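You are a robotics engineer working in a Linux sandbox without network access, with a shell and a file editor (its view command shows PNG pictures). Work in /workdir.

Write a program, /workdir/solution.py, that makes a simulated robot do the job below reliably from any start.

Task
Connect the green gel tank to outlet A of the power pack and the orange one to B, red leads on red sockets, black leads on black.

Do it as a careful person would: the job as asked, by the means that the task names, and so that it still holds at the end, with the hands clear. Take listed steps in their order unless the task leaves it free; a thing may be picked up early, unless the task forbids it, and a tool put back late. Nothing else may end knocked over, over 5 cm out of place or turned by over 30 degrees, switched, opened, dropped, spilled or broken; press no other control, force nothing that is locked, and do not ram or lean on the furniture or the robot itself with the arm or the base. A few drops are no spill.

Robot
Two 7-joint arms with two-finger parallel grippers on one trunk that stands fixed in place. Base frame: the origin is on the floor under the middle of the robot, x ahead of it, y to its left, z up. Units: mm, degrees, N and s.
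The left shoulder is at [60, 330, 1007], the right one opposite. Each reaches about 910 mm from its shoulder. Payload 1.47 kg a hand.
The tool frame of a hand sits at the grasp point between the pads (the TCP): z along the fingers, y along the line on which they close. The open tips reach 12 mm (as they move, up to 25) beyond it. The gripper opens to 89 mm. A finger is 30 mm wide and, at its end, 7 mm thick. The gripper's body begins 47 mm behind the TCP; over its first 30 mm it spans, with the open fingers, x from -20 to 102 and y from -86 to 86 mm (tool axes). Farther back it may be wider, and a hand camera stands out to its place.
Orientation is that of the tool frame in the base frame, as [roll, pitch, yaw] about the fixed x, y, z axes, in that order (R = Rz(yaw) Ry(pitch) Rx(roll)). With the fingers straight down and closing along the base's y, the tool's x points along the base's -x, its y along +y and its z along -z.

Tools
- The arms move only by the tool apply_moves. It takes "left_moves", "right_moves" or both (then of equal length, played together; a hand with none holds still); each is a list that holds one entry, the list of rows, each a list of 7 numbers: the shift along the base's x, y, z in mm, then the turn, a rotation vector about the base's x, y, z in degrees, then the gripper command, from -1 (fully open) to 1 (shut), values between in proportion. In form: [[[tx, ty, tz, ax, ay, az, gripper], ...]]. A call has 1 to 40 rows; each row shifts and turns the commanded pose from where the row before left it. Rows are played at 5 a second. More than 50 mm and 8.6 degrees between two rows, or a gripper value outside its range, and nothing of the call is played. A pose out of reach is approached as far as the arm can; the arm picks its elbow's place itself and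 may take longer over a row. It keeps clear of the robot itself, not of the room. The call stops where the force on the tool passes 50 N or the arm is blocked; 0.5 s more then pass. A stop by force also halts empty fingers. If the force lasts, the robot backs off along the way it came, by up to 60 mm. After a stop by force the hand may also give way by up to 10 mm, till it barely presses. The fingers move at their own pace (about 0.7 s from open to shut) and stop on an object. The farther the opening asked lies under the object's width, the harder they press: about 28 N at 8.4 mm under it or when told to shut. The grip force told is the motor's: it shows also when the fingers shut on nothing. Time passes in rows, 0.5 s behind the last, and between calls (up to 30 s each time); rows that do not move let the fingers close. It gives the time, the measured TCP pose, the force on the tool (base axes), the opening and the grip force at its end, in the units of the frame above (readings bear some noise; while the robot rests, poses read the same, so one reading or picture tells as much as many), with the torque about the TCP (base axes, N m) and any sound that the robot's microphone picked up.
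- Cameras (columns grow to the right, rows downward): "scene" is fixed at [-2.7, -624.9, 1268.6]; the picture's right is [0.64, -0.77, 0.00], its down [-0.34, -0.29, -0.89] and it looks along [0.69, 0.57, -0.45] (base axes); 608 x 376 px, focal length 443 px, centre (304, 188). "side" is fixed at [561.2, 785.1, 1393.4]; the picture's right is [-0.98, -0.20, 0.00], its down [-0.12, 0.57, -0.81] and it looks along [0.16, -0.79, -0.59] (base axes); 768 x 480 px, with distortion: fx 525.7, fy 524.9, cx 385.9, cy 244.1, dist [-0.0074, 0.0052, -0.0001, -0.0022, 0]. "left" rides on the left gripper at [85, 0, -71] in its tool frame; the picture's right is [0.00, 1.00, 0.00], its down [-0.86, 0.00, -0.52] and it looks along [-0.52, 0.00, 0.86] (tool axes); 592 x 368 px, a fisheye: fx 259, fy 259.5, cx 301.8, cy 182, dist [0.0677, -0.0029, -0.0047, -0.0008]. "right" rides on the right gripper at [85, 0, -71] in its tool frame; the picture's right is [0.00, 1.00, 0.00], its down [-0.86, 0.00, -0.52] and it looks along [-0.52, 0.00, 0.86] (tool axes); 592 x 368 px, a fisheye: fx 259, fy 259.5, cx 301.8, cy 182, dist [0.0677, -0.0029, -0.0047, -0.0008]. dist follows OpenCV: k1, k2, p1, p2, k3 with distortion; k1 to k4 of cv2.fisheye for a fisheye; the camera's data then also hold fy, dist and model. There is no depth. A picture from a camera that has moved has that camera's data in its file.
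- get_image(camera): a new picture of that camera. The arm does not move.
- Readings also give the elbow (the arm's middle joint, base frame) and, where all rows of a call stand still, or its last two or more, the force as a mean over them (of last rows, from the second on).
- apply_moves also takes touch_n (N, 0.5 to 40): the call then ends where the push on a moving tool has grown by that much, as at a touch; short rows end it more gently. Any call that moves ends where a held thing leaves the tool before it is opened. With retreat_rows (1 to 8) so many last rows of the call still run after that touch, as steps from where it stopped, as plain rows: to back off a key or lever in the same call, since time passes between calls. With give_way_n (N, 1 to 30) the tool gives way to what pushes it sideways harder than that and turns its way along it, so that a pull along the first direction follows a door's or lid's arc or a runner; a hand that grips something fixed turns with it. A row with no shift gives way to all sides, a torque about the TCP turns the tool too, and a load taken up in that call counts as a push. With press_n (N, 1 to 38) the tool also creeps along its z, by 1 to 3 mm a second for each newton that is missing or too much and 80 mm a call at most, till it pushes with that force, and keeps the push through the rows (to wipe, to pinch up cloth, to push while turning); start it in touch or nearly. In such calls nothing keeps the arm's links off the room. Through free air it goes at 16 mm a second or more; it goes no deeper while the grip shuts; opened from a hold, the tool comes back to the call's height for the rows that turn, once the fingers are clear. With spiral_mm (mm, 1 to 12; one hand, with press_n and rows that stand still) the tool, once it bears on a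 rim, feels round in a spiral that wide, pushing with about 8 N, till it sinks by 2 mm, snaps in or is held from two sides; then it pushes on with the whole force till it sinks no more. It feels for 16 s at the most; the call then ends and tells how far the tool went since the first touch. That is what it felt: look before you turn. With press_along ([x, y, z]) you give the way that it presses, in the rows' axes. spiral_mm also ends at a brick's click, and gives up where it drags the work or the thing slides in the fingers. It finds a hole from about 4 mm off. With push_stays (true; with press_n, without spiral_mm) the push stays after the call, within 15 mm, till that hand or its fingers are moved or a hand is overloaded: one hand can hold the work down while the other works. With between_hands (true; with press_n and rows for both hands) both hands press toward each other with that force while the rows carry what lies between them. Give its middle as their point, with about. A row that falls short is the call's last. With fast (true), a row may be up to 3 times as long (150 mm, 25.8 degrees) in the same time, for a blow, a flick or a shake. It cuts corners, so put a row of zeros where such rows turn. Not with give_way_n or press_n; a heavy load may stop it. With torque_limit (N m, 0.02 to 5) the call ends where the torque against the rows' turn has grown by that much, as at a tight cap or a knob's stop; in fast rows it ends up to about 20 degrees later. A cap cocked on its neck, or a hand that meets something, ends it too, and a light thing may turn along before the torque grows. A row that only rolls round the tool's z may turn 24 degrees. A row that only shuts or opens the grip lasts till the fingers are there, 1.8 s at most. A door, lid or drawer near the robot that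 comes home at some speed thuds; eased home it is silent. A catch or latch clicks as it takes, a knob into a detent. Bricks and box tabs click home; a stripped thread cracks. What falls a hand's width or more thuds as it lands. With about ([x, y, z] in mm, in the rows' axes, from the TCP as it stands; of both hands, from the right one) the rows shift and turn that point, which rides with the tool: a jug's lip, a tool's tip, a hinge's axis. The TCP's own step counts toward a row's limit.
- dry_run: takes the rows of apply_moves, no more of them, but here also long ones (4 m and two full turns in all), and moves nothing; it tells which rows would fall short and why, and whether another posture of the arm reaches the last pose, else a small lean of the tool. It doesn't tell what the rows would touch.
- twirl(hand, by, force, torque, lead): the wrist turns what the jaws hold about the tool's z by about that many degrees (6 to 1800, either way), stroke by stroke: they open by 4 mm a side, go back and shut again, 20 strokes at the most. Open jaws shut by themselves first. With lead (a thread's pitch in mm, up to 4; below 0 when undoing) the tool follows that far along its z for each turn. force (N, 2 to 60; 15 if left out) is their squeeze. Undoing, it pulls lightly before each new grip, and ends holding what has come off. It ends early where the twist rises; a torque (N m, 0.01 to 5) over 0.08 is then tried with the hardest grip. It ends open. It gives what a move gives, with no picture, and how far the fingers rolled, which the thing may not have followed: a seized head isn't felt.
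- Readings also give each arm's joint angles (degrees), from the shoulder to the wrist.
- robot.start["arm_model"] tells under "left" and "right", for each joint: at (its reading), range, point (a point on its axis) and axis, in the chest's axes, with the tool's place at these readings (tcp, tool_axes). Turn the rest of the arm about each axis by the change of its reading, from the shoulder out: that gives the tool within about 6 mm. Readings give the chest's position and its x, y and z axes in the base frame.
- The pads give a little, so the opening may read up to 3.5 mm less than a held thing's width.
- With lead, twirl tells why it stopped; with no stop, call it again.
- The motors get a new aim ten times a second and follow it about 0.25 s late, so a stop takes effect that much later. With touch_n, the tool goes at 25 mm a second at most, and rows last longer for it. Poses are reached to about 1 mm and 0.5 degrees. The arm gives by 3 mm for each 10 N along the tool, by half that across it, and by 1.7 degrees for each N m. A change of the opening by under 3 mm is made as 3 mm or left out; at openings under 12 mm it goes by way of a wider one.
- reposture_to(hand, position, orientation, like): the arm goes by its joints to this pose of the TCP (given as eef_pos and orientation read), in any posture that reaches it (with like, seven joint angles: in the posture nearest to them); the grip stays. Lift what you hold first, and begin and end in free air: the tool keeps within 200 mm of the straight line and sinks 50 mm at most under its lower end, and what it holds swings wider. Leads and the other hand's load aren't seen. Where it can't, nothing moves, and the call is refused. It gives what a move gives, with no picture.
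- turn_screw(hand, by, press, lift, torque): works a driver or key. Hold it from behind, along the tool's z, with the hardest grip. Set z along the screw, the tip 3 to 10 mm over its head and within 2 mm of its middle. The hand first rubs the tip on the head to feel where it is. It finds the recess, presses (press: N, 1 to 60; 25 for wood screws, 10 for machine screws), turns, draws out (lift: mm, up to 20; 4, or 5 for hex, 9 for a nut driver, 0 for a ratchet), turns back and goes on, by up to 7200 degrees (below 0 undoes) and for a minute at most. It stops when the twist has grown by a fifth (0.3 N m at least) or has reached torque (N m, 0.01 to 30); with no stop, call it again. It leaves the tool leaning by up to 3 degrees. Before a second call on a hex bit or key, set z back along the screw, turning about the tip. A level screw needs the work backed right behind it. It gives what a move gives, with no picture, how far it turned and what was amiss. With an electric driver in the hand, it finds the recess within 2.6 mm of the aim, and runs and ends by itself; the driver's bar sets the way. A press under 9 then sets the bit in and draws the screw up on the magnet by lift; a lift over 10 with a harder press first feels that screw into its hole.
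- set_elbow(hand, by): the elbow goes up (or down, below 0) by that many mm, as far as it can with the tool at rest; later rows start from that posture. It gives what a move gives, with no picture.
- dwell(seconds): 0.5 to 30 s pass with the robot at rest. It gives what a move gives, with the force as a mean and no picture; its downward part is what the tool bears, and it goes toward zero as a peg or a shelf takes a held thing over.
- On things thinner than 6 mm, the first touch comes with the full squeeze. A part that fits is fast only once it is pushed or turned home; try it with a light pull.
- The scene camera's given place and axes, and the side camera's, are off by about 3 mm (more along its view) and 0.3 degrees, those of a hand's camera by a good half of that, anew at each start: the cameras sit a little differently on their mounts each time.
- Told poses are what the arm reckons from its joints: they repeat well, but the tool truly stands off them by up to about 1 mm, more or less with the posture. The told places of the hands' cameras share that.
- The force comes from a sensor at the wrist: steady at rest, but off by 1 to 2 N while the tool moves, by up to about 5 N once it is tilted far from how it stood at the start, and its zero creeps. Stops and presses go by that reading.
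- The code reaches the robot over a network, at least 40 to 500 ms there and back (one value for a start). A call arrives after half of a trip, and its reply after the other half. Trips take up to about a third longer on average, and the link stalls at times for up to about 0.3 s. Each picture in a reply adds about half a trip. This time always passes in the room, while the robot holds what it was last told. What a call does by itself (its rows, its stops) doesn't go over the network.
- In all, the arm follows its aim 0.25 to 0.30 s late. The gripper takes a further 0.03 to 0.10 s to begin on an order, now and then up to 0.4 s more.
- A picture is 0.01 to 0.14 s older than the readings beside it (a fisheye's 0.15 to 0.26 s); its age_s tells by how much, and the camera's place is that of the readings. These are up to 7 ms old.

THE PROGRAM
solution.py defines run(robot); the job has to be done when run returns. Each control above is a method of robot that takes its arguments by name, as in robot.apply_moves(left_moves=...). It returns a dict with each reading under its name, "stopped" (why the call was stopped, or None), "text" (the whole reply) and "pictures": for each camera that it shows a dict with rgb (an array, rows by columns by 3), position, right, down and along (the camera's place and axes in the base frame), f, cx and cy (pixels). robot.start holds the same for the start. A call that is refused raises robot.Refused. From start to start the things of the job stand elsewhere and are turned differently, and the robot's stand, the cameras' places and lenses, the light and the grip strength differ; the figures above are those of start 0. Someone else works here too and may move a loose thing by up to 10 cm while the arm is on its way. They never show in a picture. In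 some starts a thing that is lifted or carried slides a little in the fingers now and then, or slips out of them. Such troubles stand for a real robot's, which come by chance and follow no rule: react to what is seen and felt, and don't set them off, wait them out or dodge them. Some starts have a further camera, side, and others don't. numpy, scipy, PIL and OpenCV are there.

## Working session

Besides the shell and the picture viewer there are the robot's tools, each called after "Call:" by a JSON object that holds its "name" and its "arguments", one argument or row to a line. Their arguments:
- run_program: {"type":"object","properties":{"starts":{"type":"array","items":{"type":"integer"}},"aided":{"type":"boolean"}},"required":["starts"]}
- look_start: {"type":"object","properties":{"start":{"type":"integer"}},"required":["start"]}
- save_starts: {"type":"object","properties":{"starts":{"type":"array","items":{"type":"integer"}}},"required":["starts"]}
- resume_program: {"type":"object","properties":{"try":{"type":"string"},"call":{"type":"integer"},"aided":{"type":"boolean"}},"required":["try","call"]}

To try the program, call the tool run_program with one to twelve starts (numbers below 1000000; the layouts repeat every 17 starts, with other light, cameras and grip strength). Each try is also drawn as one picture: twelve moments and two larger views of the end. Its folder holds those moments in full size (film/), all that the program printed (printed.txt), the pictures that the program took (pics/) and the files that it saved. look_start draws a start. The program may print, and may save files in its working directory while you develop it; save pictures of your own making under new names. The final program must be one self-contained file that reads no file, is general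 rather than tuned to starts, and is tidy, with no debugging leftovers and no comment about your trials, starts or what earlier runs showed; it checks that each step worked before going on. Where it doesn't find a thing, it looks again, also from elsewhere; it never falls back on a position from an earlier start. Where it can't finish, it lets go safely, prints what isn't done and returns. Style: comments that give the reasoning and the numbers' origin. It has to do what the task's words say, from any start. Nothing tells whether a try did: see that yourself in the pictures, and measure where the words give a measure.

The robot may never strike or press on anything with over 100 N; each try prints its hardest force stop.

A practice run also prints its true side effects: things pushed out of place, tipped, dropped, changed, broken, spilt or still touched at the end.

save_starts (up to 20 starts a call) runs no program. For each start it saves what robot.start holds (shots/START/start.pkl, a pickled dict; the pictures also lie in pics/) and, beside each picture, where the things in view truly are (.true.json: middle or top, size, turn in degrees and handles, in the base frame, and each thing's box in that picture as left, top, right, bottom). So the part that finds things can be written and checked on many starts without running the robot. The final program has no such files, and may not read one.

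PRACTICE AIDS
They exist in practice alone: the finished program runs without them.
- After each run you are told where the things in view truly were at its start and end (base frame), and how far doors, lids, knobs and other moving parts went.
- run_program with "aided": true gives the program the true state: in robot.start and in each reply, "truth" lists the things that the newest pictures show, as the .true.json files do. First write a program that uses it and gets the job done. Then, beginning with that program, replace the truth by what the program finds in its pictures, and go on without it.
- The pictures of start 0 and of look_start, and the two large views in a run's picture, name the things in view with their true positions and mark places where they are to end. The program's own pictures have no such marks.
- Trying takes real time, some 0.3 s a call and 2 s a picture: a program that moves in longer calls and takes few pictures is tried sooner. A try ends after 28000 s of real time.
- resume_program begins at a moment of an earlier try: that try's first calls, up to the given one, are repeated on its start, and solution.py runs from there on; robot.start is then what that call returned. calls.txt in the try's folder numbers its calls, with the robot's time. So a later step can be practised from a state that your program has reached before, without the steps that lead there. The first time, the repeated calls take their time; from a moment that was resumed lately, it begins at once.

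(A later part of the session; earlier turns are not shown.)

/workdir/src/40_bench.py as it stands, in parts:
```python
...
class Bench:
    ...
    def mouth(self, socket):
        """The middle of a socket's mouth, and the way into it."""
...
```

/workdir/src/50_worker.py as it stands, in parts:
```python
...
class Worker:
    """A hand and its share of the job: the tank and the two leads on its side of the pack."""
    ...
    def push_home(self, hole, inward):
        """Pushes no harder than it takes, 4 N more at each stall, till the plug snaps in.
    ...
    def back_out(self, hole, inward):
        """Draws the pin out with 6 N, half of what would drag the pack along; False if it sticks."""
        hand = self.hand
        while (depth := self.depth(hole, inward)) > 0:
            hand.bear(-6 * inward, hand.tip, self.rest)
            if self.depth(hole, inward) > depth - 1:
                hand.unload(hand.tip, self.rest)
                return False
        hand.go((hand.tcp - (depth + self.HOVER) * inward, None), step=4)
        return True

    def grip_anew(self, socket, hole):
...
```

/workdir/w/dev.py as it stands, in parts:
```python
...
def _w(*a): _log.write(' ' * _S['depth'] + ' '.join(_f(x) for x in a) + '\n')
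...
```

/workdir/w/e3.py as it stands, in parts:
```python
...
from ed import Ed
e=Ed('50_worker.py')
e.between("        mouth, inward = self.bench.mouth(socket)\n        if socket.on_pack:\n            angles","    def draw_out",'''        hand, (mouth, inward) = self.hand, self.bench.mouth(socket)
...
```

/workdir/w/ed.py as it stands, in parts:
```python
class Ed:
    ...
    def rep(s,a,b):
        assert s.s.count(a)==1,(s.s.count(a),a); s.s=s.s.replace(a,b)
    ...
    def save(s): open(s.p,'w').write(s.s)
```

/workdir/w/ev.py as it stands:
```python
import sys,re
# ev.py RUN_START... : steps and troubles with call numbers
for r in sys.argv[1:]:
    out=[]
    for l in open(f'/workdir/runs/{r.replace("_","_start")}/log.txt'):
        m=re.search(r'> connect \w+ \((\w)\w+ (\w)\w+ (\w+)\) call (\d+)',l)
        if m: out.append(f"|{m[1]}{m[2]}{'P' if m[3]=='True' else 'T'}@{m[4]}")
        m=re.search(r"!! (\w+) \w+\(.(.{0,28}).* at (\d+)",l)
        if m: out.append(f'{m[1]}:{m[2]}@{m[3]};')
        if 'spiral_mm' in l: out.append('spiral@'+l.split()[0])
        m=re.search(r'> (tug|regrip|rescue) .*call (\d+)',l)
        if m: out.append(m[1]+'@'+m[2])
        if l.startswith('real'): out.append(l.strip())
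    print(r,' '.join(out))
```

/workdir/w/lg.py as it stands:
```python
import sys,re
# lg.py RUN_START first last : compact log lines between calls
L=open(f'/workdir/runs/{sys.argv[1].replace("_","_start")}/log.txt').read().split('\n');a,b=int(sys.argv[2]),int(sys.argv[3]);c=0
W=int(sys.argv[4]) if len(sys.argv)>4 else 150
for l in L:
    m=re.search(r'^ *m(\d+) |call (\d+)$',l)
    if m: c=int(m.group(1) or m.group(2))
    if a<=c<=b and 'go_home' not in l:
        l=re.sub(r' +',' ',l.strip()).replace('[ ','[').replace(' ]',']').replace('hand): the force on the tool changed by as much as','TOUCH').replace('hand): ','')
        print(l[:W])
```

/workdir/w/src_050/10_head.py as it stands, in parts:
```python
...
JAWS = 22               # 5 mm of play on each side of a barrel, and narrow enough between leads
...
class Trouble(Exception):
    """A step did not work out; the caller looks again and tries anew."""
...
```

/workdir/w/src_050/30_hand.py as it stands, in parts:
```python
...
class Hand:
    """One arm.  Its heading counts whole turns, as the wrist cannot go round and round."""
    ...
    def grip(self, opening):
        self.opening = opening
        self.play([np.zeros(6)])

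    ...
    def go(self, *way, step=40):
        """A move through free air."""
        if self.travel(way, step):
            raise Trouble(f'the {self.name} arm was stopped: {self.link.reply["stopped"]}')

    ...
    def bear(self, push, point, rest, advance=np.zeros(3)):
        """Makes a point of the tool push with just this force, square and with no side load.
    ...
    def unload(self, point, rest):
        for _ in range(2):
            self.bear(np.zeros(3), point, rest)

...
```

```bash
cd /workdir && d=$(ls -d runs/0*_start170002 | tail -1); sed -E 's/ +/ /g; s/\[ /[/g' $d/log.txt | cut -c1-200
```

```text
> plug_in left (green black True) call 221
 > back_out left [650.4 51.3 779.4] [1. 0. 0.] call 221
 m222 l t600 3 [637.6 56. 798.2] F [4. 1.9 0. ] w 12.0 J [25 44 1 82 -1 54 -152] 
 m223 l t601 3 [637.5 56.1 798.2] F [0.2 0. 0. ] w 12.0 J [24 44 1 82 -1 54 -152] 
 m224 l t603 3 [637.5 56.1 798.1] F [-4. 0.8 -0.2] w 12.0 J [24 44 1 83 -1 54 -152] 
 < back_out False
 > grip_anew left (green black True) [650.4 51.3 779.4] call 224
 m225 l t604 1 [637.4 54.2 798.9] F [-3.9 -1.2 0. ] w 21.2 J [24 44 1 82 -1 54 -152] 
 v1 right (b [640 -276 746] -109 90) (b [625 -318 746] -109 90) (r [588 -416 746] -121 90) (r [565 -455 746] -121 90)
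 = find_pack v1 [724.6 -17.5 834. ] (190 200) -> (0.46 ([729.5 -15.4 834. ] -0.75))
 m227 l t606 1 [634.7 56.9 799.2] F [-3.7 -2.1 0.2] w 21.2 J [24 43 2 84 -2 53 -154] 
 m228 l t608 1 [634.5 57.1 798.9] F [-2.8 -2.7 -0.2] w 12.0 J [24 43 2 84 -2 54 -154] 
 < grip_anew [658.8 57.4 779.4]
 > hold_pack right (green black True) call 228
 m229 r t612 14 [746.6 -20.6 891.7] F [0. 0.8 1. ] w 0.0 J [5 44 22 84 21 23 -56] 
 m230 r t616 14 [746.4 -20. 862.1] F [-0.2 0.7 1.8] w 0.0 J [5 47 23 84 22 20 -57] TOUCH 
 m231 r t617 3 [746.2 -20.1 862. ] F [3.4 0.6 12.3] w 0.0 J [4 47 23 84 22 20 -58] 
 m232 r t619 4 [746.1 -20. 862.1] F [9.7 0.8 24.5] w 0.0 J [4 47 23 84 22 20 -58] 
 m233 r t622 10 [746.1 -20. 862.1] F [10. 1.4 23.6] w 0.0 J [4 47 23 84 22 20 -58] push_stays 
 > push_home left [658.8 57.4 779.4] [1. -0. 0.] call 233
 m234 l t623 3 [634.7 57. 799.2] F [-10.9 1.7 2.1] w 12.0 O [10.7 1.8 22.1] [746. -20. 862.1] J [24 43 2 83 -2 54 -155] 
 m235 l t625 3 [634.7 56.9 799.2] F [-7.6 -0.2 -0.5] w 12.0 O [10. 1.7 22.4] [746. -19.9 862.1] J [24 43 2 83 -2 54 -154] 
 m236 l t626 3 [634.7 57. 799. ] F [-13. -0.5 0. ] w 12.0 O [10.8 2.1 22.1] [745.9 -19.9 862.1] J [24 43 2 84 -1 53 -155] 
 m237 l t628 3 [634.9 57. 799.3] F [-20.2 1.3 1.7] w 12.0 O [10.8 2. 21.8] [745.9 -19.9 862.1] J [24 44 2 82 -2 55 -155] 
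 m238 l t629 3 [635.1 56.9 798.9] F [-19.1 -0.4 -0.8] w 12.0 O [11. 2.2 21.9] [745.7 -19.8 862.1] J [24 43 2 83 -2 54 -154] 
 m239 l t631 3 [637.2 56.9 799.3] F [-21.5 0.3 -1. ] w 12.0 O [9.2 1.8 22.4] [745.2 -19.6 862.1] J [24 43 2 83 -2 54 -154] snap
 m240 l t632 3 [637.3 57.1 799.5] F [-2.3 -2.1 -0.7] w 12.0 O [8. 1.3 23.1] [745.2 -19.5 862.1] J [24 44 2 82 -2 54 -155] 
 m241 l t634 3 [637.3 57. 799.5] F [1.8 -0.9 -0.1] w 12.0 O [7.6 1.2 23.2] [745.2 -19.5 862.1] J [24 44 2 82 -2 54 -154] 
 < push_home True
 m242 l t635 1 [635. 54.8 800.1] F [-2.7 -1.8 0. ] w 21.2 O [7.8 1.2 23. ] [745.2 -19.5 862.1] J [24 43 2 83 -2 54 -154] 
 > release_pack right call 242
 m243 r t638 7 [745.6 -18.8 862.1] F [-0.6 0.9 1.6] w 0.0 J [4 47 23 84 22 20 -57] 
 m244 r t639 3 [745.4 -18.8 863.3] F [-0.2 0.8 0.8] w 0.0 J [4 47 23 85 22 20 -57] 
 m245 r t644 18 [554.5 -335.9 1030. ] F [-0.1 0.8 0.7] w 22.0 J [-18 -12 16 125 5 46 -4] 
> withdraw left (green black True) call 245
 m246 l t646 5 [632.7 56.5 844.3] F [-0.9 -0.3 -0.1] w 21.6 J [24 39 3 82 -2 59 -154] 
 m247 l t650 10 [632.6 56.4 939.7] F [-0.6 -0.1 -0.1] w 21.6 J [23 34 4 74 -2 72 -154] 
 = haul left ([632.7 56.5 940. ] None) -> True
 m248 l t658 32 [554.6 305.5 1030.8] F [-0.7 -0.1 -0.2] w 21.6 J [10 -12 -6 126 -3 46 5] 
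real 184.49
```

```bash
cd /workdir && python3 - <<'E'
import sys; sys.path.insert(0,'w')
from ed import Ed
e=Ed('50_worker.py')
e.rep('''        while (depth := self.depth(hole, inward)) > 0:
            hand.bear(-6 * inward, hand.tip, self.rest)
            if self.depth(hole, inward) > depth - 1:
                hand.unload(hand.tip, self.rest)
                return False
        hand.go((hand.tcp - (depth + self.HOVER) * inward, None), step=4)
        return True
''','''        for _ in range(8):      # a pin that is free comes 4 mm each time
            depth = self.depth(hole, inward)
            if depth < 3.5:
                hand.go((hand.tcp - (depth + self.HOVER) * inward, None), step=4)
                return True
            hand.bear(-6 * inward, hand.tip, self.rest)
        hand.unload(hand.tip, self.rest)
        return False
''')
e.save()
E
cat > w/spoil.py <<'E'

# ---- test only: spoil the first push at every socket
_seen = set(); _seat = Worker.seat; _bear = Hand.bear
def _seat2(self, socket, hole):
    if socket in _seen: return _seat(self, socket, hole)
    _seen.add(socket); inward = self.bench.mouth(socket)[1]
    if socket.on_pack:
        # no hold at all: the pack slides away at 12 N
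        _w('SPOIL no hold', socket)
        if self.push_home(hole, inward):
            self.bench.seated.add(socket); self.hand.grip(JAWS); return
    elif socket.colour == 'black':
        _w('SPOIL weak push', socket)
        for push in (4, 6, 8, 10):
            if not self.hand.link.snapped: self.hand.bear(push * inward, self.hand.tip, self.rest, 1.5 * inward)
        self.hand.unload(self.hand.tip, self.rest)
        if self.hand.link.snapped:
            self.bench.seated.add(socket); self.hand.grip(JAWS); return
    raise Trouble('spoiled')
Worker.seat = _seat2
E
./mk.sh w/spoil.py
```

```text
1678 solution.py
```

Call:
{"name": "run_program", "arguments": {
  "starts": [187001,187002,187004,187007,187013,187016],
  "aided": true
}}

```text
start 187001: the program ran to its end; ended at 1109 s after 516 calls; force stops 0; side effects: none; picture: runs/057_start187001/film.png
truly, at the start (base frame, mm): red lead middle [764.0, 190.0, 742.0]; red banana plug middle [613.0, 156.0, 746.0], turned -86.0 degrees; red banana plug middle [610.0, 201.0, 746.0], turned -86.0 degrees; black lead middle [811.0, 375.0, 742.0]; black banana plug middle [667.0, 317.0, 746.0], turned -76.0 degrees; black banana plug middle [657.0, 361.0, 746.0], turned -76.0 degrees; black lead middle [754.0, -416.0, 743.0]; black banana plug middle [600.0, -409.0, 746.0], turned -88.0 degrees; black banana plug middle [605.0, -451.0, 746.0], turned -78.0 degrees; red lead middle [814.0, -428.0, 745.0]; red banana plug middle [683.0, -505.0, 746.0], turned -55.0 degrees; red banana plug middle [706.0, -541.0, 746.0], turned -48.0 degrees; electrophoresis tank middle [678.0, 60.0, 780.0], turned 174.0 degrees; gel power pack middle [725.0, -131.0, 787.0], turned -91.0 degrees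; electrophoresis tank middle [676.0, -319.0, 780.0], turned -179.0 degrees
truly, at the end (base frame, mm): red lead middle [599.0, 37.0, 818.0]; red banana plug middle [605.0, 68.0, 834.0], turned -123.0 degrees; red banana plug middle [658.0, -103.0, 780.0], turned 88.0 degrees; black lead middle [650.0, 42.0, 815.0]; black banana plug middle [660.0, -61.0, 780.0], turned 88.0 degrees; black banana plug middle [755.0, 55.0, 834.0], turned -142.0 degrees; black lead middle [678.0, -279.0, 813.0]; black banana plug middle [751.0, -317.0, 835.0], turned -61.0 degrees; black banana plug middle [657.0, -155.0, 780.0], turned 88.0 degrees; red lead middle [648.0, -300.0, 830.0]; red banana plug middle [655.0, -196.0, 780.0], turned 87.0 degrees; red banana plug middle [601.0, -320.0, 835.0], turned -148.0 degrees; electrophoresis tank middle [680.0, 61.0, 780.0], turned 175.0 degrees; electrophoresis tank middle [676.0, -319.0, 780.0], turned -179.0 degrees; gel power pack middle [747.0, -132.0, 787.0], turned -92.0 degrees
truly, parts that move: tip box lid turns from 0 (shut) to 110 (open) degrees: -0 at the start, -0 to -0 on the way, -0 at the end; tip box lid turns from 0 (shut) to 110 (open) degrees: -0 at the start, -0 to -0 on the way, -0 at the end; tip box lid turns from 0 (shut) to 110 (open) degrees: -0 at the start, -0 to -0 on the way, -0 at the end
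red socket of the green tank: spoiled
black socket of the green tank: spoiled
black socket of outlet A: spoiled
black socket of outlet B: spoiled
red socket of the orange tank: spoiled
All eight plugs are in.

start 187002: the program ran to its end; ended at 1125 s after 545 calls; force stops 0; side effects: none; picture: runs/057_start187002/film.png
truly, at the start (base frame, mm): red lead middle [787.0, 304.0, 743.0]; red banana plug middle [637.0, 260.0, 746.0], turned -83.0 degrees; red banana plug middle [636.0, 300.0, 746.0], turned -87.0 degrees; black lead middle [728.0, 312.0, 744.0]; black banana plug middle [575.0, 343.0, 746.0], turned -112.0 degrees; black banana plug middle [593.0, 387.0, 746.0], turned -110.0 degrees; black lead middle [777.0, -348.0, 742.0]; black banana plug middle [640.0, -276.0, 746.0], turned -109.0 degrees; black banana plug middle [625.0, -318.0, 746.0], turned -109.0 degrees; red lead middle [710.0, -502.0, 727.0]; red banana plug middle [588.0, -416.0, 746.0], turned -121.0 degrees; red banana plug middle [565.0, -455.0, 746.0], turned -121.0 degrees; foam box middle [595.0, -812.0, 892.0], turned -176.0 degrees; chilled aluminium block middle [595.0, -812.0, 880.0], turned -176.0 degrees; bottle cap middle [489.0, -1004.0, 984.0], turned 114.0 degrees; electrophoresis tank middle [671.0, 157.0, 780.0], turned -179.0 degrees
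truly, at the end (base frame, mm): red lead middle [616.0, 128.0, 816.0]; red banana plug middle [597.0, 155.0, 834.0], turned -155.0 degrees; red banana plug middle [654.0, -2.0, 780.0], turned 99.0 degrees; black lead middle [619.0, 139.0, 827.0]; black banana plug middle [747.0, 158.0, 834.0], turned 10.0 degrees; black banana plug middle [648.0, 39.0, 780.0], turned 98.0 degrees; black lead middle [660.0, -169.0, 813.0]; black banana plug middle [741.0, -185.0, 834.0], turned -55.0 degrees; black banana plug middle [662.0, -54.0, 780.0], turned -81.0 degrees; red lead middle [582.0, -200.0, 787.0]; red banana plug middle [667.0, -95.0, 780.0], turned 98.0 degrees; red banana plug middle [591.0, -188.0, 834.0], turned 31.0 degrees; electrophoresis tank middle [672.0, 157.0, 780.0], turned -179.0 degrees; electrophoresis tank middle [666.0, -187.0, 780.0], turned -179.0 degrees; gel power pack middle [745.0, -15.0, 787.0], turned -81.0 degrees
red socket of the green tank: spoiled
black socket of the green tank: spoiled
black socket of the orange tank: spoiled
black socket of outlet B: spoiled
red socket of the orange tank: spoiled
red socket of outlet B: spoiled
All eight plugs are in.

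start 187004: the program ran to its end; ended at 1088 s after 558 calls; force stops 0; side effects: none; picture: runs/057_start187004/film.png
truly, at the start (base frame, mm): red lead middle [704.0, 297.0, 742.0]; red banana plug middle [551.0, 274.0, 746.0], turned -90.0 degrees; red banana plug middle [551.0, 319.0, 746.0], turned -90.0 degrees; black lead middle [791.0, 406.0, 742.0]; black banana plug middle [645.0, 355.0, 746.0], turned -79.0 degrees; black banana plug middle [637.0, 399.0, 746.0], turned -79.0 degrees; black lead middle [814.0, -291.0, 742.0]; black banana plug middle [663.0, -325.0, 746.0], turned -69.0 degrees; black banana plug middle [679.0, -367.0, 746.0], turned -69.0 degrees; red lead middle [726.0, -394.0, 742.0]; red banana plug middle [570.0, -388.0, 746.0], turned -60.0 degrees; red banana plug middle [592.0, -427.0, 746.0], turned -60.0 degrees; electrophoresis tank middle [657.0, 166.0, 780.0], turned 178.0 degrees; gel power pack middle [731.0, -18.0, 787.0], turned -89.0 degrees
truly, at the end (base frame, mm): red lead middle [592.0, 135.0, 817.0]; red banana plug middle [583.0, 168.0, 834.0], turned -140.0 degrees; red banana plug middle [672.0, 1.0, 780.0], turned 94.0 degrees; black lead middle [635.0, 147.0, 821.0]; black banana plug middle [669.0, 43.0, 780.0], turned 93.0 degrees; black banana plug middle [732.0, 164.0, 835.0], turned -148.0 degrees; black lead middle [662.0, -160.0, 809.0]; black banana plug middle [738.0, -190.0, 834.0], turned -33.0 degrees; black banana plug middle [676.0, -51.0, 780.0], turned -87.0 degrees; red lead middle [591.0, -206.0, 809.0]; red banana plug middle [678.0, -93.0, 780.0], turned 93.0 degrees; red banana plug middle [589.0, -204.0, 834.0], turned -31.0 degrees; electrophoresis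 tank middle [657.0, 166.0, 780.0], turned 178.0 degrees; electrophoresis tank middle [663.0, -197.0, 780.0], turned -174.0 degrees; gel power pack middle [763.0, -20.0, 787.0], turned -87.0 degrees
truly, parts that move: tip box lid turns from 0 (shut) to 110 (open) degrees: -0 at the start, -0 to -0 on the way, -0 at the end
red socket of the green tank: spoiled
black socket of the green tank: spoiled
black socket of outlet A: spoiled
black socket of the orange tank: spoiled
black socket of outlet B: spoiled
red socket of the orange tank: spoiled
red socket of outlet B: spoiled
All eight plugs are in.

start 187007: the program ran to its end; ended at 2551 s after 1222 calls; force stops 0; side effects: gel lead red b on the floor; gel lead red b on the floor; picture: runs/057_start187007/film.png
truly, at the start (base frame, mm): red lead middle [716.0, 362.0, 742.0]; red banana plug middle [561.0, 368.0, 746.0], turned -100.0 degrees; red banana plug middle [569.0, 412.0, 746.0], turned -100.0 degrees; black lead middle [752.0, 507.0, 742.0]; black banana plug middle [600.0, 475.0, 746.0], turned -86.0 degrees; black banana plug middle [598.0, 520.0, 746.0], turned -86.0 degrees; black lead middle [714.0, -197.0, 742.0]; black banana plug middle [560.0, -198.0, 746.0], turned -81.0 degrees; black banana plug middle [566.0, -242.0, 746.0], turned -81.0 degrees; red lead middle [794.0, -348.0, 742.0]; red banana plug middle [641.0, -325.0, 746.0], turned -91.0 degrees; red banana plug middle [640.0, -370.0, 746.0], turned -91.0 degrees; electrophoresis tank middle [646.0, 256.0, 780.0], turned 179.0 degrees; electrophoresis tank middle [662.0, -108.0, 780.0], turned -177.0 degrees
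truly, at the end (base frame, mm): red lead middle [583.0, 236.0, 819.0]; red banana plug middle [571.0, 257.0, 834.0], turned -147.0 degrees; red banana plug middle [663.0, 111.0, 780.0], turned 83.0 degrees; black lead middle [623.0, 247.0, 819.0]; black banana plug middle [668.0, 152.0, 780.0], turned 82.0 degrees; black banana plug middle [721.0, 255.0, 834.0], turned -151.0 degrees; black lead middle [642.0, -72.0, 810.0]; black banana plug middle [736.0, -104.0, 834.0], turned -59.0 degrees; black banana plug middle [655.0, 59.0, 780.0], turned -98.0 degrees; red lead middle [433.0, -246.0, 14.0]; red banana plug middle [488.0, -356.0, 6.0], turned 66.0 degrees; red banana plug middle [413.0, -331.0, 8.0], turned -82.0 degrees; electrophoresis tank middle [646.0, 256.0, 780.0], turned 179.0 degrees; electrophoresis tank middle [662.0, -108.0, 780.0], turned -177.0 degrees; gel power pack middle [746.0, 73.0, 787.0], turned -98.0 degrees
truly, parts that move: tip box lid turns from 0 (shut) to 110 (open) degrees: -0 at the start, -0 to -0 on the way, -0 at the end
red socket of the green tank: spoiled
red socket of outlet A: spoiled
black socket of the green tank: spoiled
black socket of outlet A: spoiled
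black socket of the orange tank: spoiled
red socket of the orange tank: the socket was not found
red socket of the orange tank: spoiled
red socket of the orange tank: the socket was not found
red socket of the orange tank: the socket was not found
red socket of the orange tank: the socket was not found
red socket of the orange tank: the socket was not found
red socket of the orange tank: the socket was not found
red socket of the orange tank: the socket was not found
red socket of the orange tank: the socket was not found
red socket of the orange tank: the socket was not found
red socket of the orange tank: no free red plug was found
Not done: red socket of the orange tank; red socket of outlet B.

start 187013: the program ran to its end; ended at 1099 s after 575 calls; force stops 0; side effects: none; picture: runs/057_start187013/film.png
truly, at the start (base frame, mm): red lead middle [711.0, 244.0, 742.0]; red banana plug middle [557.0, 256.0, 746.0], turned -103.0 degrees; red banana plug middle [567.0, 300.0, 746.0], turned -103.0 degrees; black lead middle [789.0, 344.0, 742.0]; black banana plug middle [645.0, 402.0, 746.0], turned -120.0 degrees; black banana plug middle [668.0, 441.0, 746.0], turned -120.0 degrees; black lead middle [815.0, -332.0, 742.0]; black banana plug middle [662.0, -314.0, 746.0], turned -88.0 degrees; black banana plug middle [663.0, -359.0, 746.0], turned -88.0 degrees; red lead middle [719.0, -398.0, 742.0]; red banana plug middle [569.0, -358.0, 746.0], turned -96.0 degrees; red banana plug middle [564.0, -403.0, 746.0], turned -96.0 degrees; electrophoresis tank middle [640.0, 163.0, 781.0], turned -178.0 degrees; electrophoresis tank middle [681.0, -202.0, 780.0], turned -174.0 degrees; gel power pack middle [728.0, -21.0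, 787.0], turned -91.0 degrees
truly, at the end (base frame, mm): red lead middle [569.0, 90.0, 793.0]; red banana plug middle [567.0, 160.0, 834.0], turned -137.0 degrees; red banana plug middle [667.0, 10.0, 780.0], turned 87.0 degrees; black lead middle [625.0, 152.0, 816.0]; black banana plug middle [670.0, 52.0, 780.0], turned 87.0 degrees; black banana plug middle [717.0, 160.0, 834.0], turned -145.0 degrees; black lead middle [675.0, -164.0, 811.0]; black banana plug middle [755.0, -193.0, 835.0], turned -29.0 degrees; black banana plug middle [663.0, -41.0, 780.0], turned 86.0 degrees; red lead middle [599.0, -207.0, 788.0]; red banana plug middle [606.0, -210.0, 834.0], turned -35.0 degrees; red banana plug middle [662.0, -84.0, 780.0], turned 87.0 degrees; electrophoresis tank middle [642.0, 160.0, 780.0], turned -180.0 degrees; electrophoresis tank middle [681.0, -202.0, 780.0], turned -174.0 degrees; gel power pack middle [754.0, -21.0, 787.0], turned -93.0 degrees
truly, parts that move: tip box lid turns from 0 (shut) to 110 (open) degrees: -0 at the start, -0 to -0 on the way, -0 at the end
red socket of the green tank: spoiled
red socket of outlet A: spoiled
black socket of the green tank: spoiled
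black socket of outlet A: spoiled
red socket of the orange tank: spoiled
red socket of outlet B: spoiled
All eight plugs are in.

start 187016: the program ran to its end; ended at 1260 s after 676 calls; force stops 0; side effects: none; picture: runs/057_start187016/film.png
truly, at the start (base frame, mm): red lead middle [749.0, 405.0, 742.0]; red banana plug middle [625.0, 312.0, 746.0], turned -63.0 degrees; red banana plug middle [604.0, 353.0, 746.0], turned -63.0 degrees; black lead middle [804.0, 400.0, 744.0]; black banana plug middle [651.0, 463.0, 746.0], turned -120.0 degrees; black banana plug middle [699.0, 498.0, 746.0], turned -114.0 degrees; black lead middle [779.0, -225.0, 742.0]; black banana plug middle [627.0, -253.0, 746.0], turned -71.0 degrees; black banana plug middle [642.0, -296.0, 746.0], turned -71.0 degrees; red lead middle [743.0, -401.0, 742.0]; red banana plug middle [593.0, -365.0, 746.0], turned -95.0 degrees; red banana plug middle [589.0, -410.0, 746.0], turned -95.0 degrees; electrophoresis tank middle [679.0, 203.0, 780.0], turned 180.0 degrees; electrophoresis tank middle [664.0, -156.0, 781.0], turned -179.0 degrees
truly, at the end (base frame, mm): red lead middle [593.0, 182.0, 789.0]; red banana plug middle [605.0, 204.0, 835.0], turned -131.0 degrees; red banana plug middle [663.0, 28.0, 780.0], turned 97.0 degrees; black lead middle [649.0, 195.0, 809.0]; black banana plug middle [661.0, 70.0, 780.0], turned 96.0 degrees; black banana plug middle [754.0, 203.0, 834.0], turned -120.0 degrees; black lead middle [702.0, -65.0, 793.0]; black banana plug middle [742.0, -149.0, 834.0], turned -57.0 degrees; black banana plug middle [670.0, -23.0, 780.0], turned 96.0 degrees; red lead middle [585.0, -144.0, 803.0]; red banana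 plug middle [672.0, -65.0, 780.0], turned 95.0 degrees; red banana plug middle [593.0, -158.0, 834.0], turned -35.0 degrees; electrophoresis tank middle [679.0, 203.0, 780.0], turned 180.0 degrees; electrophoresis tank middle [667.0, -153.0, 780.0], turned -177.0 degrees; gel power pack middle [756.0, 11.0, 787.0], turned -84.0 degrees
truly, parts that move: tip box lid turns from 0 (shut) to 110 (open) degrees: -0 at the start, -0 to -0 on the way, -0 at the end; tip box lid turns from 0 (shut) to 110 (open) degrees: -0 at the start, -0 to -0 on the way, -0 at the end; tip box lid turns from 0 (shut) to 110 (open) degrees: -0 at the start, -0 to -0 on the way, -0 at the end
red socket of the green tank: spoiled
red socket of outlet A: spoiled
black socket of the green tank: spoiled
black socket of the orange tank: spoiled
black socket of outlet B: spoiled
red socket of the orange tank: spoiled
red socket of outlet B: spoiled
red socket of outlet B: the plug did not snap in
red socket of outlet B: the plug did not snap in
red socket of outlet B: the plug did not snap in
Not done: red socket of outlet B.
```

```bash
cd /workdir; python3 w/ev.py 057_187007 | cut -c1-900; C=$(grep '!!' runs/057_start187007/log.txt | grep "not found" | head -1 | awk '{print $NF}'); python3 w/lg.py 057_187007 $((C-75)) $C 200 | grep -E "find_hole|find_tank|^v|held|find_tip|approach|come_over" | cut -c1-190 | head -60
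```

```text
057_187007 |grT@22 |grP@77 |gbT@171 |gbP@237 |obT@311 |obP@376 |orT@421 approach:the socket was not found')@492; approach:the socket was not found')@586; approach:the socket was not found')@669; approach:the socket was not found')@754; approach:the socket was not found')@837; |orT@849 approach:the socket was not found')@927; approach:the socket was not found')@1033; approach:the socket was not found')@1116; approach:the socket was not found')@1200; spot_plug:no free red plug was found')@1220; real 4676.42
v52 right (b [736 -104 834] -54 0) (b [655 59 780] -97 90) (r [641 -325 746] -91 90) (r [640 -370 746] -91 90)
= find_tank v52 orange [663. -108.6 802.6] (230 180) -> (0.65 ([662.6 -109.1 802.6] -176.93))
v53 right (b [736 -104 834] -54 0) (r [641 -325 746] -91 90) (r [640 -370 746] -91 90)
v54 right (r [663 111 780] 83 90) (b [668 152 780] 82 90) (b [736 -104 834] -54 0) (b [655 59 780] -97 90) (r [641 -325 746] -91 90) (r [640 -370 746] -91 90)
v55 right (b [736 -104 834] -54 0) (r [641 -324 746] -91 90) (r [655 -371 786] -92 91)
held truth centre in tool [-5.7 0.1 18.3] tilt 91
= find_tip v55 [-35.5 0. 18.6] 9 -> (0.15 [-34.4 -0.2 18.6] 10.25)
> come_over right (orange red False) call 434
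v56 right (r [663 111 780] 83 90) (b [736 -104 834] -54 0) (b [655 59 780] -97 90) (r [622 -332 746] -26 90) (r [578 -239 901] -89 70)
held truth centre in tool [-5.6 -0.8 18.2] tilt 70
= find_tank v56 orange [662.6 -109.1 802.6] (230 180) -> (0.59 ([664.1 -110.4 802.6] -177.08))
< come_over True
> approach right (orange red False) call 440
v57 right (r [571 257 834] -147 0) (r [663 111 780] 83 90) (b [668 152 780] 82 90) (b [721 255 834] -151 0) (b [736 -104 834] -54 0) (b [655 59 780] -97 90) (r [618 -332 746] -19 90) (r [589
held truth centre in tool [-5.2 -0.6 19.6] tilt 1
= find_tip v57 [-34.4 -0.2 18.6] 16 -> (0.32 [-34.4 -0.2 18.6] 10.00)
= find_hole v57 [588.2 -114.3 821.6] [-0. -0. -1.] -> (0.05 [589.5 -136.8 821.6] black)
v58 right (r [571 257 834] -147 0) (r [663 111 780] 83 90) (b [668 152 780] 82 90) (b [721 255 834] -151 0) (b [736 -104 834] -54 0) (b [655 59 780] -97 90) (r [623 -334 746] -19 90) (r [594
held truth centre in tool [-5.4 -0.6 19.8] tilt 1
= find_tip v58 [-34.4 -0.2 18.6] 16 -> (0.30 [-34.7 -0.3 18.6] 10.00)
= find_hole v58 [593.9 -118.3 821.6] [-0. -0. -1.] -> (-0.00 [582.8 -108.4 821.6] black)
v59 right (r [571 257 834] -147 0) (r [663 111 780] 83 90) (b [668 152 780] 82 90) (b [721 255 834] -151 0) (b [736 -104 834] -55 0) (b [655 59 780] -97 90) (r [623 -334 746] -19 90) (r [583
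held truth centre in tool [-5.4 -0.3 20.1] tilt 1
= find_tip v59 [-34.7 -0.3 18.6] 16 -> (0.25 [-34.7 0.1 18.6] 10.25)
= find_hole v59 [582.4 -110.3 821.6] [-0. -0. -1.] -> (0.08 [586.1 -113.5 821.6] red)
v60 right (r [571 257 834] -147 0) (r [663 111 780] 83 90) (b [668 152 780] 82 90) (b [721 255 834] -151 0) (b [736 -104 834] -55 0) (b [655 59 780] -97 90) (r [623 -334 746] -19 90) (r [600
held truth centre in tool [-4.9 -0.1 19.4] tilt 1
= find_tip v60 [-34.7 0.1 18.6] 16 -> (0.28 [-34.4 -0.2 18.6] 10.00)
= find_hole v60 [599.6 -122.3 821.6] [-0. -0. -1.] -> (0.01 [604.9 -136.2 821.6] black)
v61 right (r [571 257 834] -147 0) (r [663 111 780] 83 90) (b [668 152 780] 82 90) (b [721 255 834] -151 0) (b [736 -104 834] -55 0) (b [655 59 780] -97 90) (r [623 -334 746] -19 90) (r [577
held truth centre in tool [-5.2 -0.1 20.1] tilt 1
= find_tip v61 [-34.4 -0.2 18.6] 16 -> (0.13 [-35.1 -0.1 18.6] 10.75)
= find_hole v61 [576.7 -106.3 821.6] [-0. -0. -1.] -> (0.02 [576. -132.3 821.6] black)
> come_over right (orange red False) call 452
v62 right (r [663 111 780] 83 90) (b [736 -104 834] -55 0) (b [655 59 780] -97 90) (r [626 -334 746] -15 90) (r [579 -238 901] -89 70)
held truth centre in tool [-6. -0.8 18.5] tilt 70
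= find_tank v62 orange [664.1 -110.4 802.6] (230 180) -> (0.59 ([663.6 -110.2 802.6] -177.11))
< come_over True
v63 right (r [571 257 834] -147 0) (r [663 111 780] 83 90) (b [668 152 780] 82 90) (b [721 255 834] -151 0) (b [736 -104 834] -55 0) (b [655 59 780] -97 90) (r [609 -337 746] 177 90) (r [588
held truth centre in tool [-5.3 -0.5 19.] tilt 1
= find_tip v63 [-35.1 -0.1 18.6] 16 -> (0.32 [-34.1 -0.1 18.6] 9.50)
= find_hole v63 [587.7 -114. 821.6] [-0. -0. -1.] -> (0.08 [589. -136.7 821.6] black)
v64 right (r [571 257 834] -147 0) (r [663 111 780] 83 90) (b [668 152 780] 82 90) (b [721 255 834] -151 0) (b [736 -104 834] -55 0) (b [655 59 780] -97 90) (r [610 -337 746] 177 90) (r [593
held truth centre in tool [-6. -0.7 19.4] tilt 1
= find_tip v64 [-34.1 -0.1 18.6] 16 -> (0.28 [-34.4 -0.2 18.6] 9.75)
= find_hole v64 [593.4 -118. 821.6] [-0. -0. -1.] -> (0.00 [582.2 -108.3 821.6] black)
v65 right (r [571 257 834] -147 0) (r [663 111 780] 83 90) (b [668 152 780] 82 90) (b [721 255 834] -151 0) (b [736 -104 834] -55 0) (b [655 59 780] -97 90) (r [609 -337 746] 177 90) (r [582
held truth centre in tool [-5.3 -0.6 19.1] tilt 1
= find_tip v65 [-34.4 -0.2 18.6] 16 -> (0.22 [-34.4 0.2 18.6] 10.00)
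= find_hole v65 [582. -110. 821.6] [-0. -0. -1.] -> (0.08 [586.3 -113.5 821.6] red)
v66 right (r [571 257 834] -147 0) (r [663 111 780] 83 90) (b [668 152 780] 82 90) (b [721 255 834] -151 0) (b [736 -104 834] -55 0) (b [655 59 780] -97 90) (r [612 -337 746] -3 90) (r [600 
held truth centre in tool [-5.9 0.1 19.9] tilt 1
= find_tip v66 [-34.4 0.2 18.6] 16 -> (0.28 [-34.4 -0.2 18.6] 9.75)
= find_hole v66 [599.2 -122. 821.6] [-0. -0. -1.] -> (0.02 [588.4 -111.6 821.6] black)
v67 right (r [571 257 834] -147 0) (r [663 111 780] 83 90) (b [668 152 780] 82 90) (b [721 255 834] -151 0) (b [736 -104 834] -55 0) (b [655 59 780] -97 90) (r [609 -337 746] 177 90) (r [577
held truth centre in tool [-5.5 -0.2 20.1] tilt 1
= find_tip v67 [-34.4 -0.2 18.6] 16 -> (0.13 [-34.9 -0. 18.6] 10.75)
= find_hole v67 [576.2 -106. 821.6] [-0. -0. -1.] -> (0.02 [565.4 -96.2 821.6] black)
> come_over right (orange red False) call 472
v68 right (r [663 111 780] 83 90) (b [736 -104 834] -55 0) (b [655 59 780] -97 90) (r [616 -339 746] 1 90) (r [578 -238 901] -88 70)
```

```bash
cd /workdir && C=$(grep '> plug_in right (orange red True' runs/057_start187016/log.txt | head -1 | awk '{print $NF}'); python3 w/lg.py 057_187016 $((C+10)) $((C+85)) 150 | sed -E 's/J \[[^]]*\]//'
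```

```text
m550 r t1064 2 [607.5 -33.1 796.2] F [0.8 -0.8 1.2] w 10.9 
m551 r t1065 2 [609.4 -33.4 794.9] F [0.7 -1.2 1.] w 10.9 
m552 r t1067 6 [616. -33.9 795.2] F [-1.5 -1.7 0.3] w 10.9 
< enter [656.1 -39.6 776.1]
SPOIL no hold (orange red True)
> push_home right [656.1 -39.6 776.1] [1. -0.1 0.] call 552
m553 r t1068 3 [619. -34.3 797.7] F [-6.9 -2.9 3.4] w 10.9  lean3
m554 r t1070 3 [619. -34.5 797.5] F [-4.4 1.5 -0.3] w 10.9  lean3
m555 r t1071 3 [622.1 -34.9 797.] F [-4.3 0.5 -1.3] w 10.9  lean3
m556 r t1072 3 [625.5 -36.1 797.4] F [-10.7 -0.3 1.] w 10.9  lean3
m557 r t1074 3 [628.5 -37.7 797.4] F [-10.6 -1.3 1.3] w 10.9  lean3
m558 r t1075 3 [630.3 -38.8 797.5] F [-12. -1.1 2.1] w 10.9  lean3
m559 r t1076 3 [632.1 -40. 797.2] F [-11.3 -1. 1.5] w 11.2  lean3
m560 r t1077 3 [634.4 -41.8 797.2] F [-10.9 -1. 1.3] w 11.2  lean3
m561 r t1079 3 [634.9 -42. 797.2] F [-13.7 -1.5 2.6] w 11.2  lean3
m562 r t1080 3 [634.9 -42.1 797.3] F [-1.5 -1.4 3.1] w 11.2  lean3
m563 r t1081 3 [634.9 -42.1 797.3] F [2.9 -1.5 1.] w 11.2  lean3
< push_home False
> back_out right [656.1 -39.6 776.1] [1. -0.1 0.] call 563
m564 r t1082 3 [634.8 -42.1 797.2] F [8.7 -0.8 -0.1] w 11.2  lean3
m565 r t1084 3 [634.7 -42.1 797.2] F [8.1 -1.2 0.4] w 11.2  lean3
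m566 r t1085 3 [634.7 -42. 797.2] F [5.9 -2.8 1.4] w 11.2  lean3
m567 r t1086 3 [634.7 -42.1 797.2] F [7. -2.7 1.6] w 11.2  lean3
m568 r t1088 3 [634.8 -42. 797.4] F [5.8 -3.2 1.8] w 11.2  lean3
m569 r t1089 3 [634.7 -42.1 797.3] F [7.7 -2. 0.6] w 11.2  lean3
m570 r t1090 3 [634.6 -41.9 797.2] F [8.5 -1.4 0.6] w 11.2  lean3
m571 r t1091 3 [634.7 -41.9 797.4] F [4.2 -3.1 2.3] w 11.2  lean3
m572 r t1093 3 [634.5 -42.1 797.3] F [1.7 -1.7 1.6] w 11.2  lean3
m573 r t1094 3 [634.5 -41.9 797.2] F [-3.2 -1. 0.4] w 11.2  lean3
< back_out False
> grip_anew right (orange red True) [656.1 -39.6 776.1] call 573
m574 r t1095 1 [634.6 -42. 797.3] F [0.6 -1. 1.3] w 22.1  lean3
v69 left (r [605 204 835] -131 0) (r [651 50 780] 87 90) (b [656 92 780] 86 90) (b [754 203 834] -121 0)
= find_pack v69 [730.2 23.6 834.2] (190 200) -> (0.56 ([736.8 21.9 834.2] -4.05))
m576 r t1097 2 [643.5 -44.7 795.9] F [0.8 -1.1 1.1] w 22.1 
m577 r t1098 1 [643.4 -43.9 796.3] F [0.6 0.3 1.4] w 11.2 
< grip_anew [666.3 -46.2 776.1]
> hold_pack left (orange red True) call 577
m578 l t1102 14 [754.2 24.9 891.8] F [0.6 -0.4 0.] w 0.0 
m579 l t1105 14 [754.6 25.6 862.2] F [0.6 -0.3 1.] w 0.0  TOUCH
m580 l t1106 3 [753.7 25.8 862.3] F [4.2 -0.6 11.7] w 0.0 
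m581 l t1107 3 [753.7 25.7 862.3] F [10. -1.3 24.5] w 0.0 
m582 l t1110 10 [753.7 25.7 862.3] F [11.2 -2. 23.1] w 0.0  push_stays
> push_home right [666.3 -46.2 776.1] [1. -0.1 0.] call 582
m583 r t1111 3 [643.6 -44. 796.6] F [-8. -2.3 2.] w 10.9 O [11.6 -2.1 22.7] [753.7 25.7 862.3] 
m584 r t1113 3 [643.6 -44. 796.6] F [-8.4 -1.2 3.1] w 10.9 O [11.4 -2.3 22.6] [753.7 25.7 862.3] 
m585 r t1114 3 [643.6 -43.9 796.6] F [-11.4 -0.3 0.5] w 10.9 O [11.5 -2.1 22.8] [753.6 25.7 862.3] 
m586 r t1115 3 [643.9 -43.9 796.5] F [-15.4 -1. 2.2] w 10.9 O [11.8 -2.4 22.5] [753.6 25.7 862.3] 
m587 r t1116 3 [644.1 -44. 796.1] F [-18.8 -0.1 1.1] w 10.9 O [12.1 -2.4 22.4] [753.6 25.7 862.3] 
m588 r t1118 3 [644.9 -45. 796.1] F [-22.5 -0.4 0.5] w 10.9 O [9.9 -1.4 23.6] [752.9 25.5 862.2] 
m589 r t1119 3 [648.1 -47.2 796.] F [-23. -2. -0.3] w 10.9 O [7. -0.4 24.] [751.8 25.6 862.3] 
m590 r t1120 3 [650.6 -49. 796.] F [-25.8 -3.2 2.4] w 10.9 O [4.9 0.1 24.6] [751. 25.3 862.1] 
m591 r t1122 3 [653.8 -52. 795.9] F [-23.4 -2.6 0.3] w 11.2 O [5. -0.2 24.5] [750.8 24.9 862.1] 
m592 r t1123 4 [653.6 -52.1 796.8] F [1.5 0.9 1.] w 11.2 O [4.6 -0.5 25.] [750.9 24.9 862.1] 
m593 r t1124 3 [653.5 -51.9 796.7] F [4.8 0.4 1.1] w 11.2 O [3.9 0. 25.3] [750.9 24.9 862.1] 
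< push_home False
> release_pack left call 593
m594 l t1126 7 [751.4 24.3 862.4] F [0.3 -0.1 1.2] w 0.0 
m595 l t1128 3 [751.4 24.5 863.7] F [0.7 -0.5 0.1] w 0.0 
m596 l t1132 18 [561.9 342.3 1029.6] F [0.9 -0.2 0.3] w 22.1 
= unwind left [561.8 341.9 1030.2] (0 20 0) -> None
> back_out right [666.3 -46.2 776.1] [1. -0.1 0.] call 597
m598 r t1135 3 [653.4 -52. 796.7] F [7.7 -0.6 1.3] w 11.2 
m599 r t1136 3 [653.4 -51.9 796.7] F [6.3 -1.5 1.] w 11.2 
m600 r t1138 3 [652.9 -51.9 796.4] F [6.1 -2.5 1.] w 11.2 
m601 r t1139 3 [652.9 -51.8 796.4] F [5.2 -2.2 1.] w 11.2 
m602 r t1140 3 [652.7 -51.4 796.7] F [7.9 -0.9 1.1] w 11.2 
m603 r t1141 3 [652.6 -51.4 796.6] F [6.4 -1.9 0.9] w 11.2 
m604 r t1143 3 [652.6 -51.4 796.7] F [5.5 -2.3 1.] w 11.2 
m605 r t1144 3 [652.6 -51.4 796.7] F [7. -1.3 1.1] w 11.2 
m606 r t1145 3 [652.6 -51.3 796.7] F [0.7 -2. 1.] w 11.2 
m607 r t1146 3 [652.6 -51.4 796.7] F [-1.8 -0.5 1.5] w 11.2 
< back_out False
> grip_anew right (orange red True) [666.3 -46.2 776.1] call 607
m608 r t1148 1 [652.6 -52.4 796.2] F [-1.5 -1.5 0.] w 21.6 
v70 left (r [605 204 835] -131 0) (r [655 42 780] 90 90) (b [657 84 780] 89 90) (b [754 203 834] -121 0)
= find_pack v70 [736.8 21.9 834.2] (190 200) -> (0.61 ([741.8 19.1 834.2] -0.62))
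m610 r t1149 1 [651.3 -52.8 796.4] F [0.4 -1.5 1.1] w 21.6 
m611 r t1150 1 [651.3 -52.5 795.4] F [0.6 -0.5 0.9] w 11.2 
< grip_anew [675.2 -53.7 776.1]
> hold_pack left (orange red True) call 611
m612 l t1154 14 [759.1 23.8 892.4] F [0.6 -0.1 0.1] w 0.0 
m613 l t1157 14 [759. 23.9 862.1] F [0.6 -0.1 1.1] w 0.0  TOUCH
m614 l t1158 3 [758.2 23.9 861.9] F [4.8 0.1 11.5] w 0.0 
m615 l t1159 3 [758.2 23.8 861.9] F [8.3 0. 24.3] w 0.0 
m616 l t1162 10 [758.2 23.8 861.9] F [8.9 -0.5 23.] w 0.0  push_stays
> push_home right [675.2 -53.7 776.1] [1. -0. 0.] call 616
m617 r t1163 3 [651.5 -52.4 795.7] F [-10. -2.7 1.9] w 10.9 O [10. -0.8 22.4] [758.2 23.8 861.9] 
m618 r t1165 3 [651.4 -52.5 795.4] F [-6.9 -1.5 2.3] w 10.9 O [9.8 -0.4 22.8] [758.2 23.8 861.9] 
m619 r t1166 3 [651.6 -52.4 795.5] F [-10.9 -1.1 1.5] w 10.9 O [10. -0.8 22.4] [758.2 23.8 861.9] 
m620 r t1167 3 [652.3 -52.3 795.7] F [-15.6 -0.8 0.5] w 10.9 O [9.8 -0.7 22.4] [758.2 23.8 861.9] 
m621 r t1168 3 [652.7 -52.3 795.6] F [-17.6 -1.6 1.4] w 10.9 O [10.1 -0.6 22.4] [758.2 23.8 861.9] 
m622 r t1170 3 [653.2 -52.7 795.4] F [-25.1 -1.7 1.2] w 10.9 O [10.1 -0.6 22.4] [758.1 23.8 861.9] 
m623 r t1171 3 [655.2 -54. 795.2] F [-22. -1.7 -2.2] w 10.9 O [8.6 -1.1 23.] [757.5 23.6 862.1] 
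m624 r t1172 3 [661.8 -57.9 795.] F [-20.7 -5.2 -2.6] w 11.2 O [-1.4 3.6 31.1] [755.7 23. 862.2] 
m625 r t1174 4 [662.2 -58.6 795.4] F [4.6 2.1 0.9] w 11.2 O [2.7 1.1 25.] [755.7 23. 862.3] 
```

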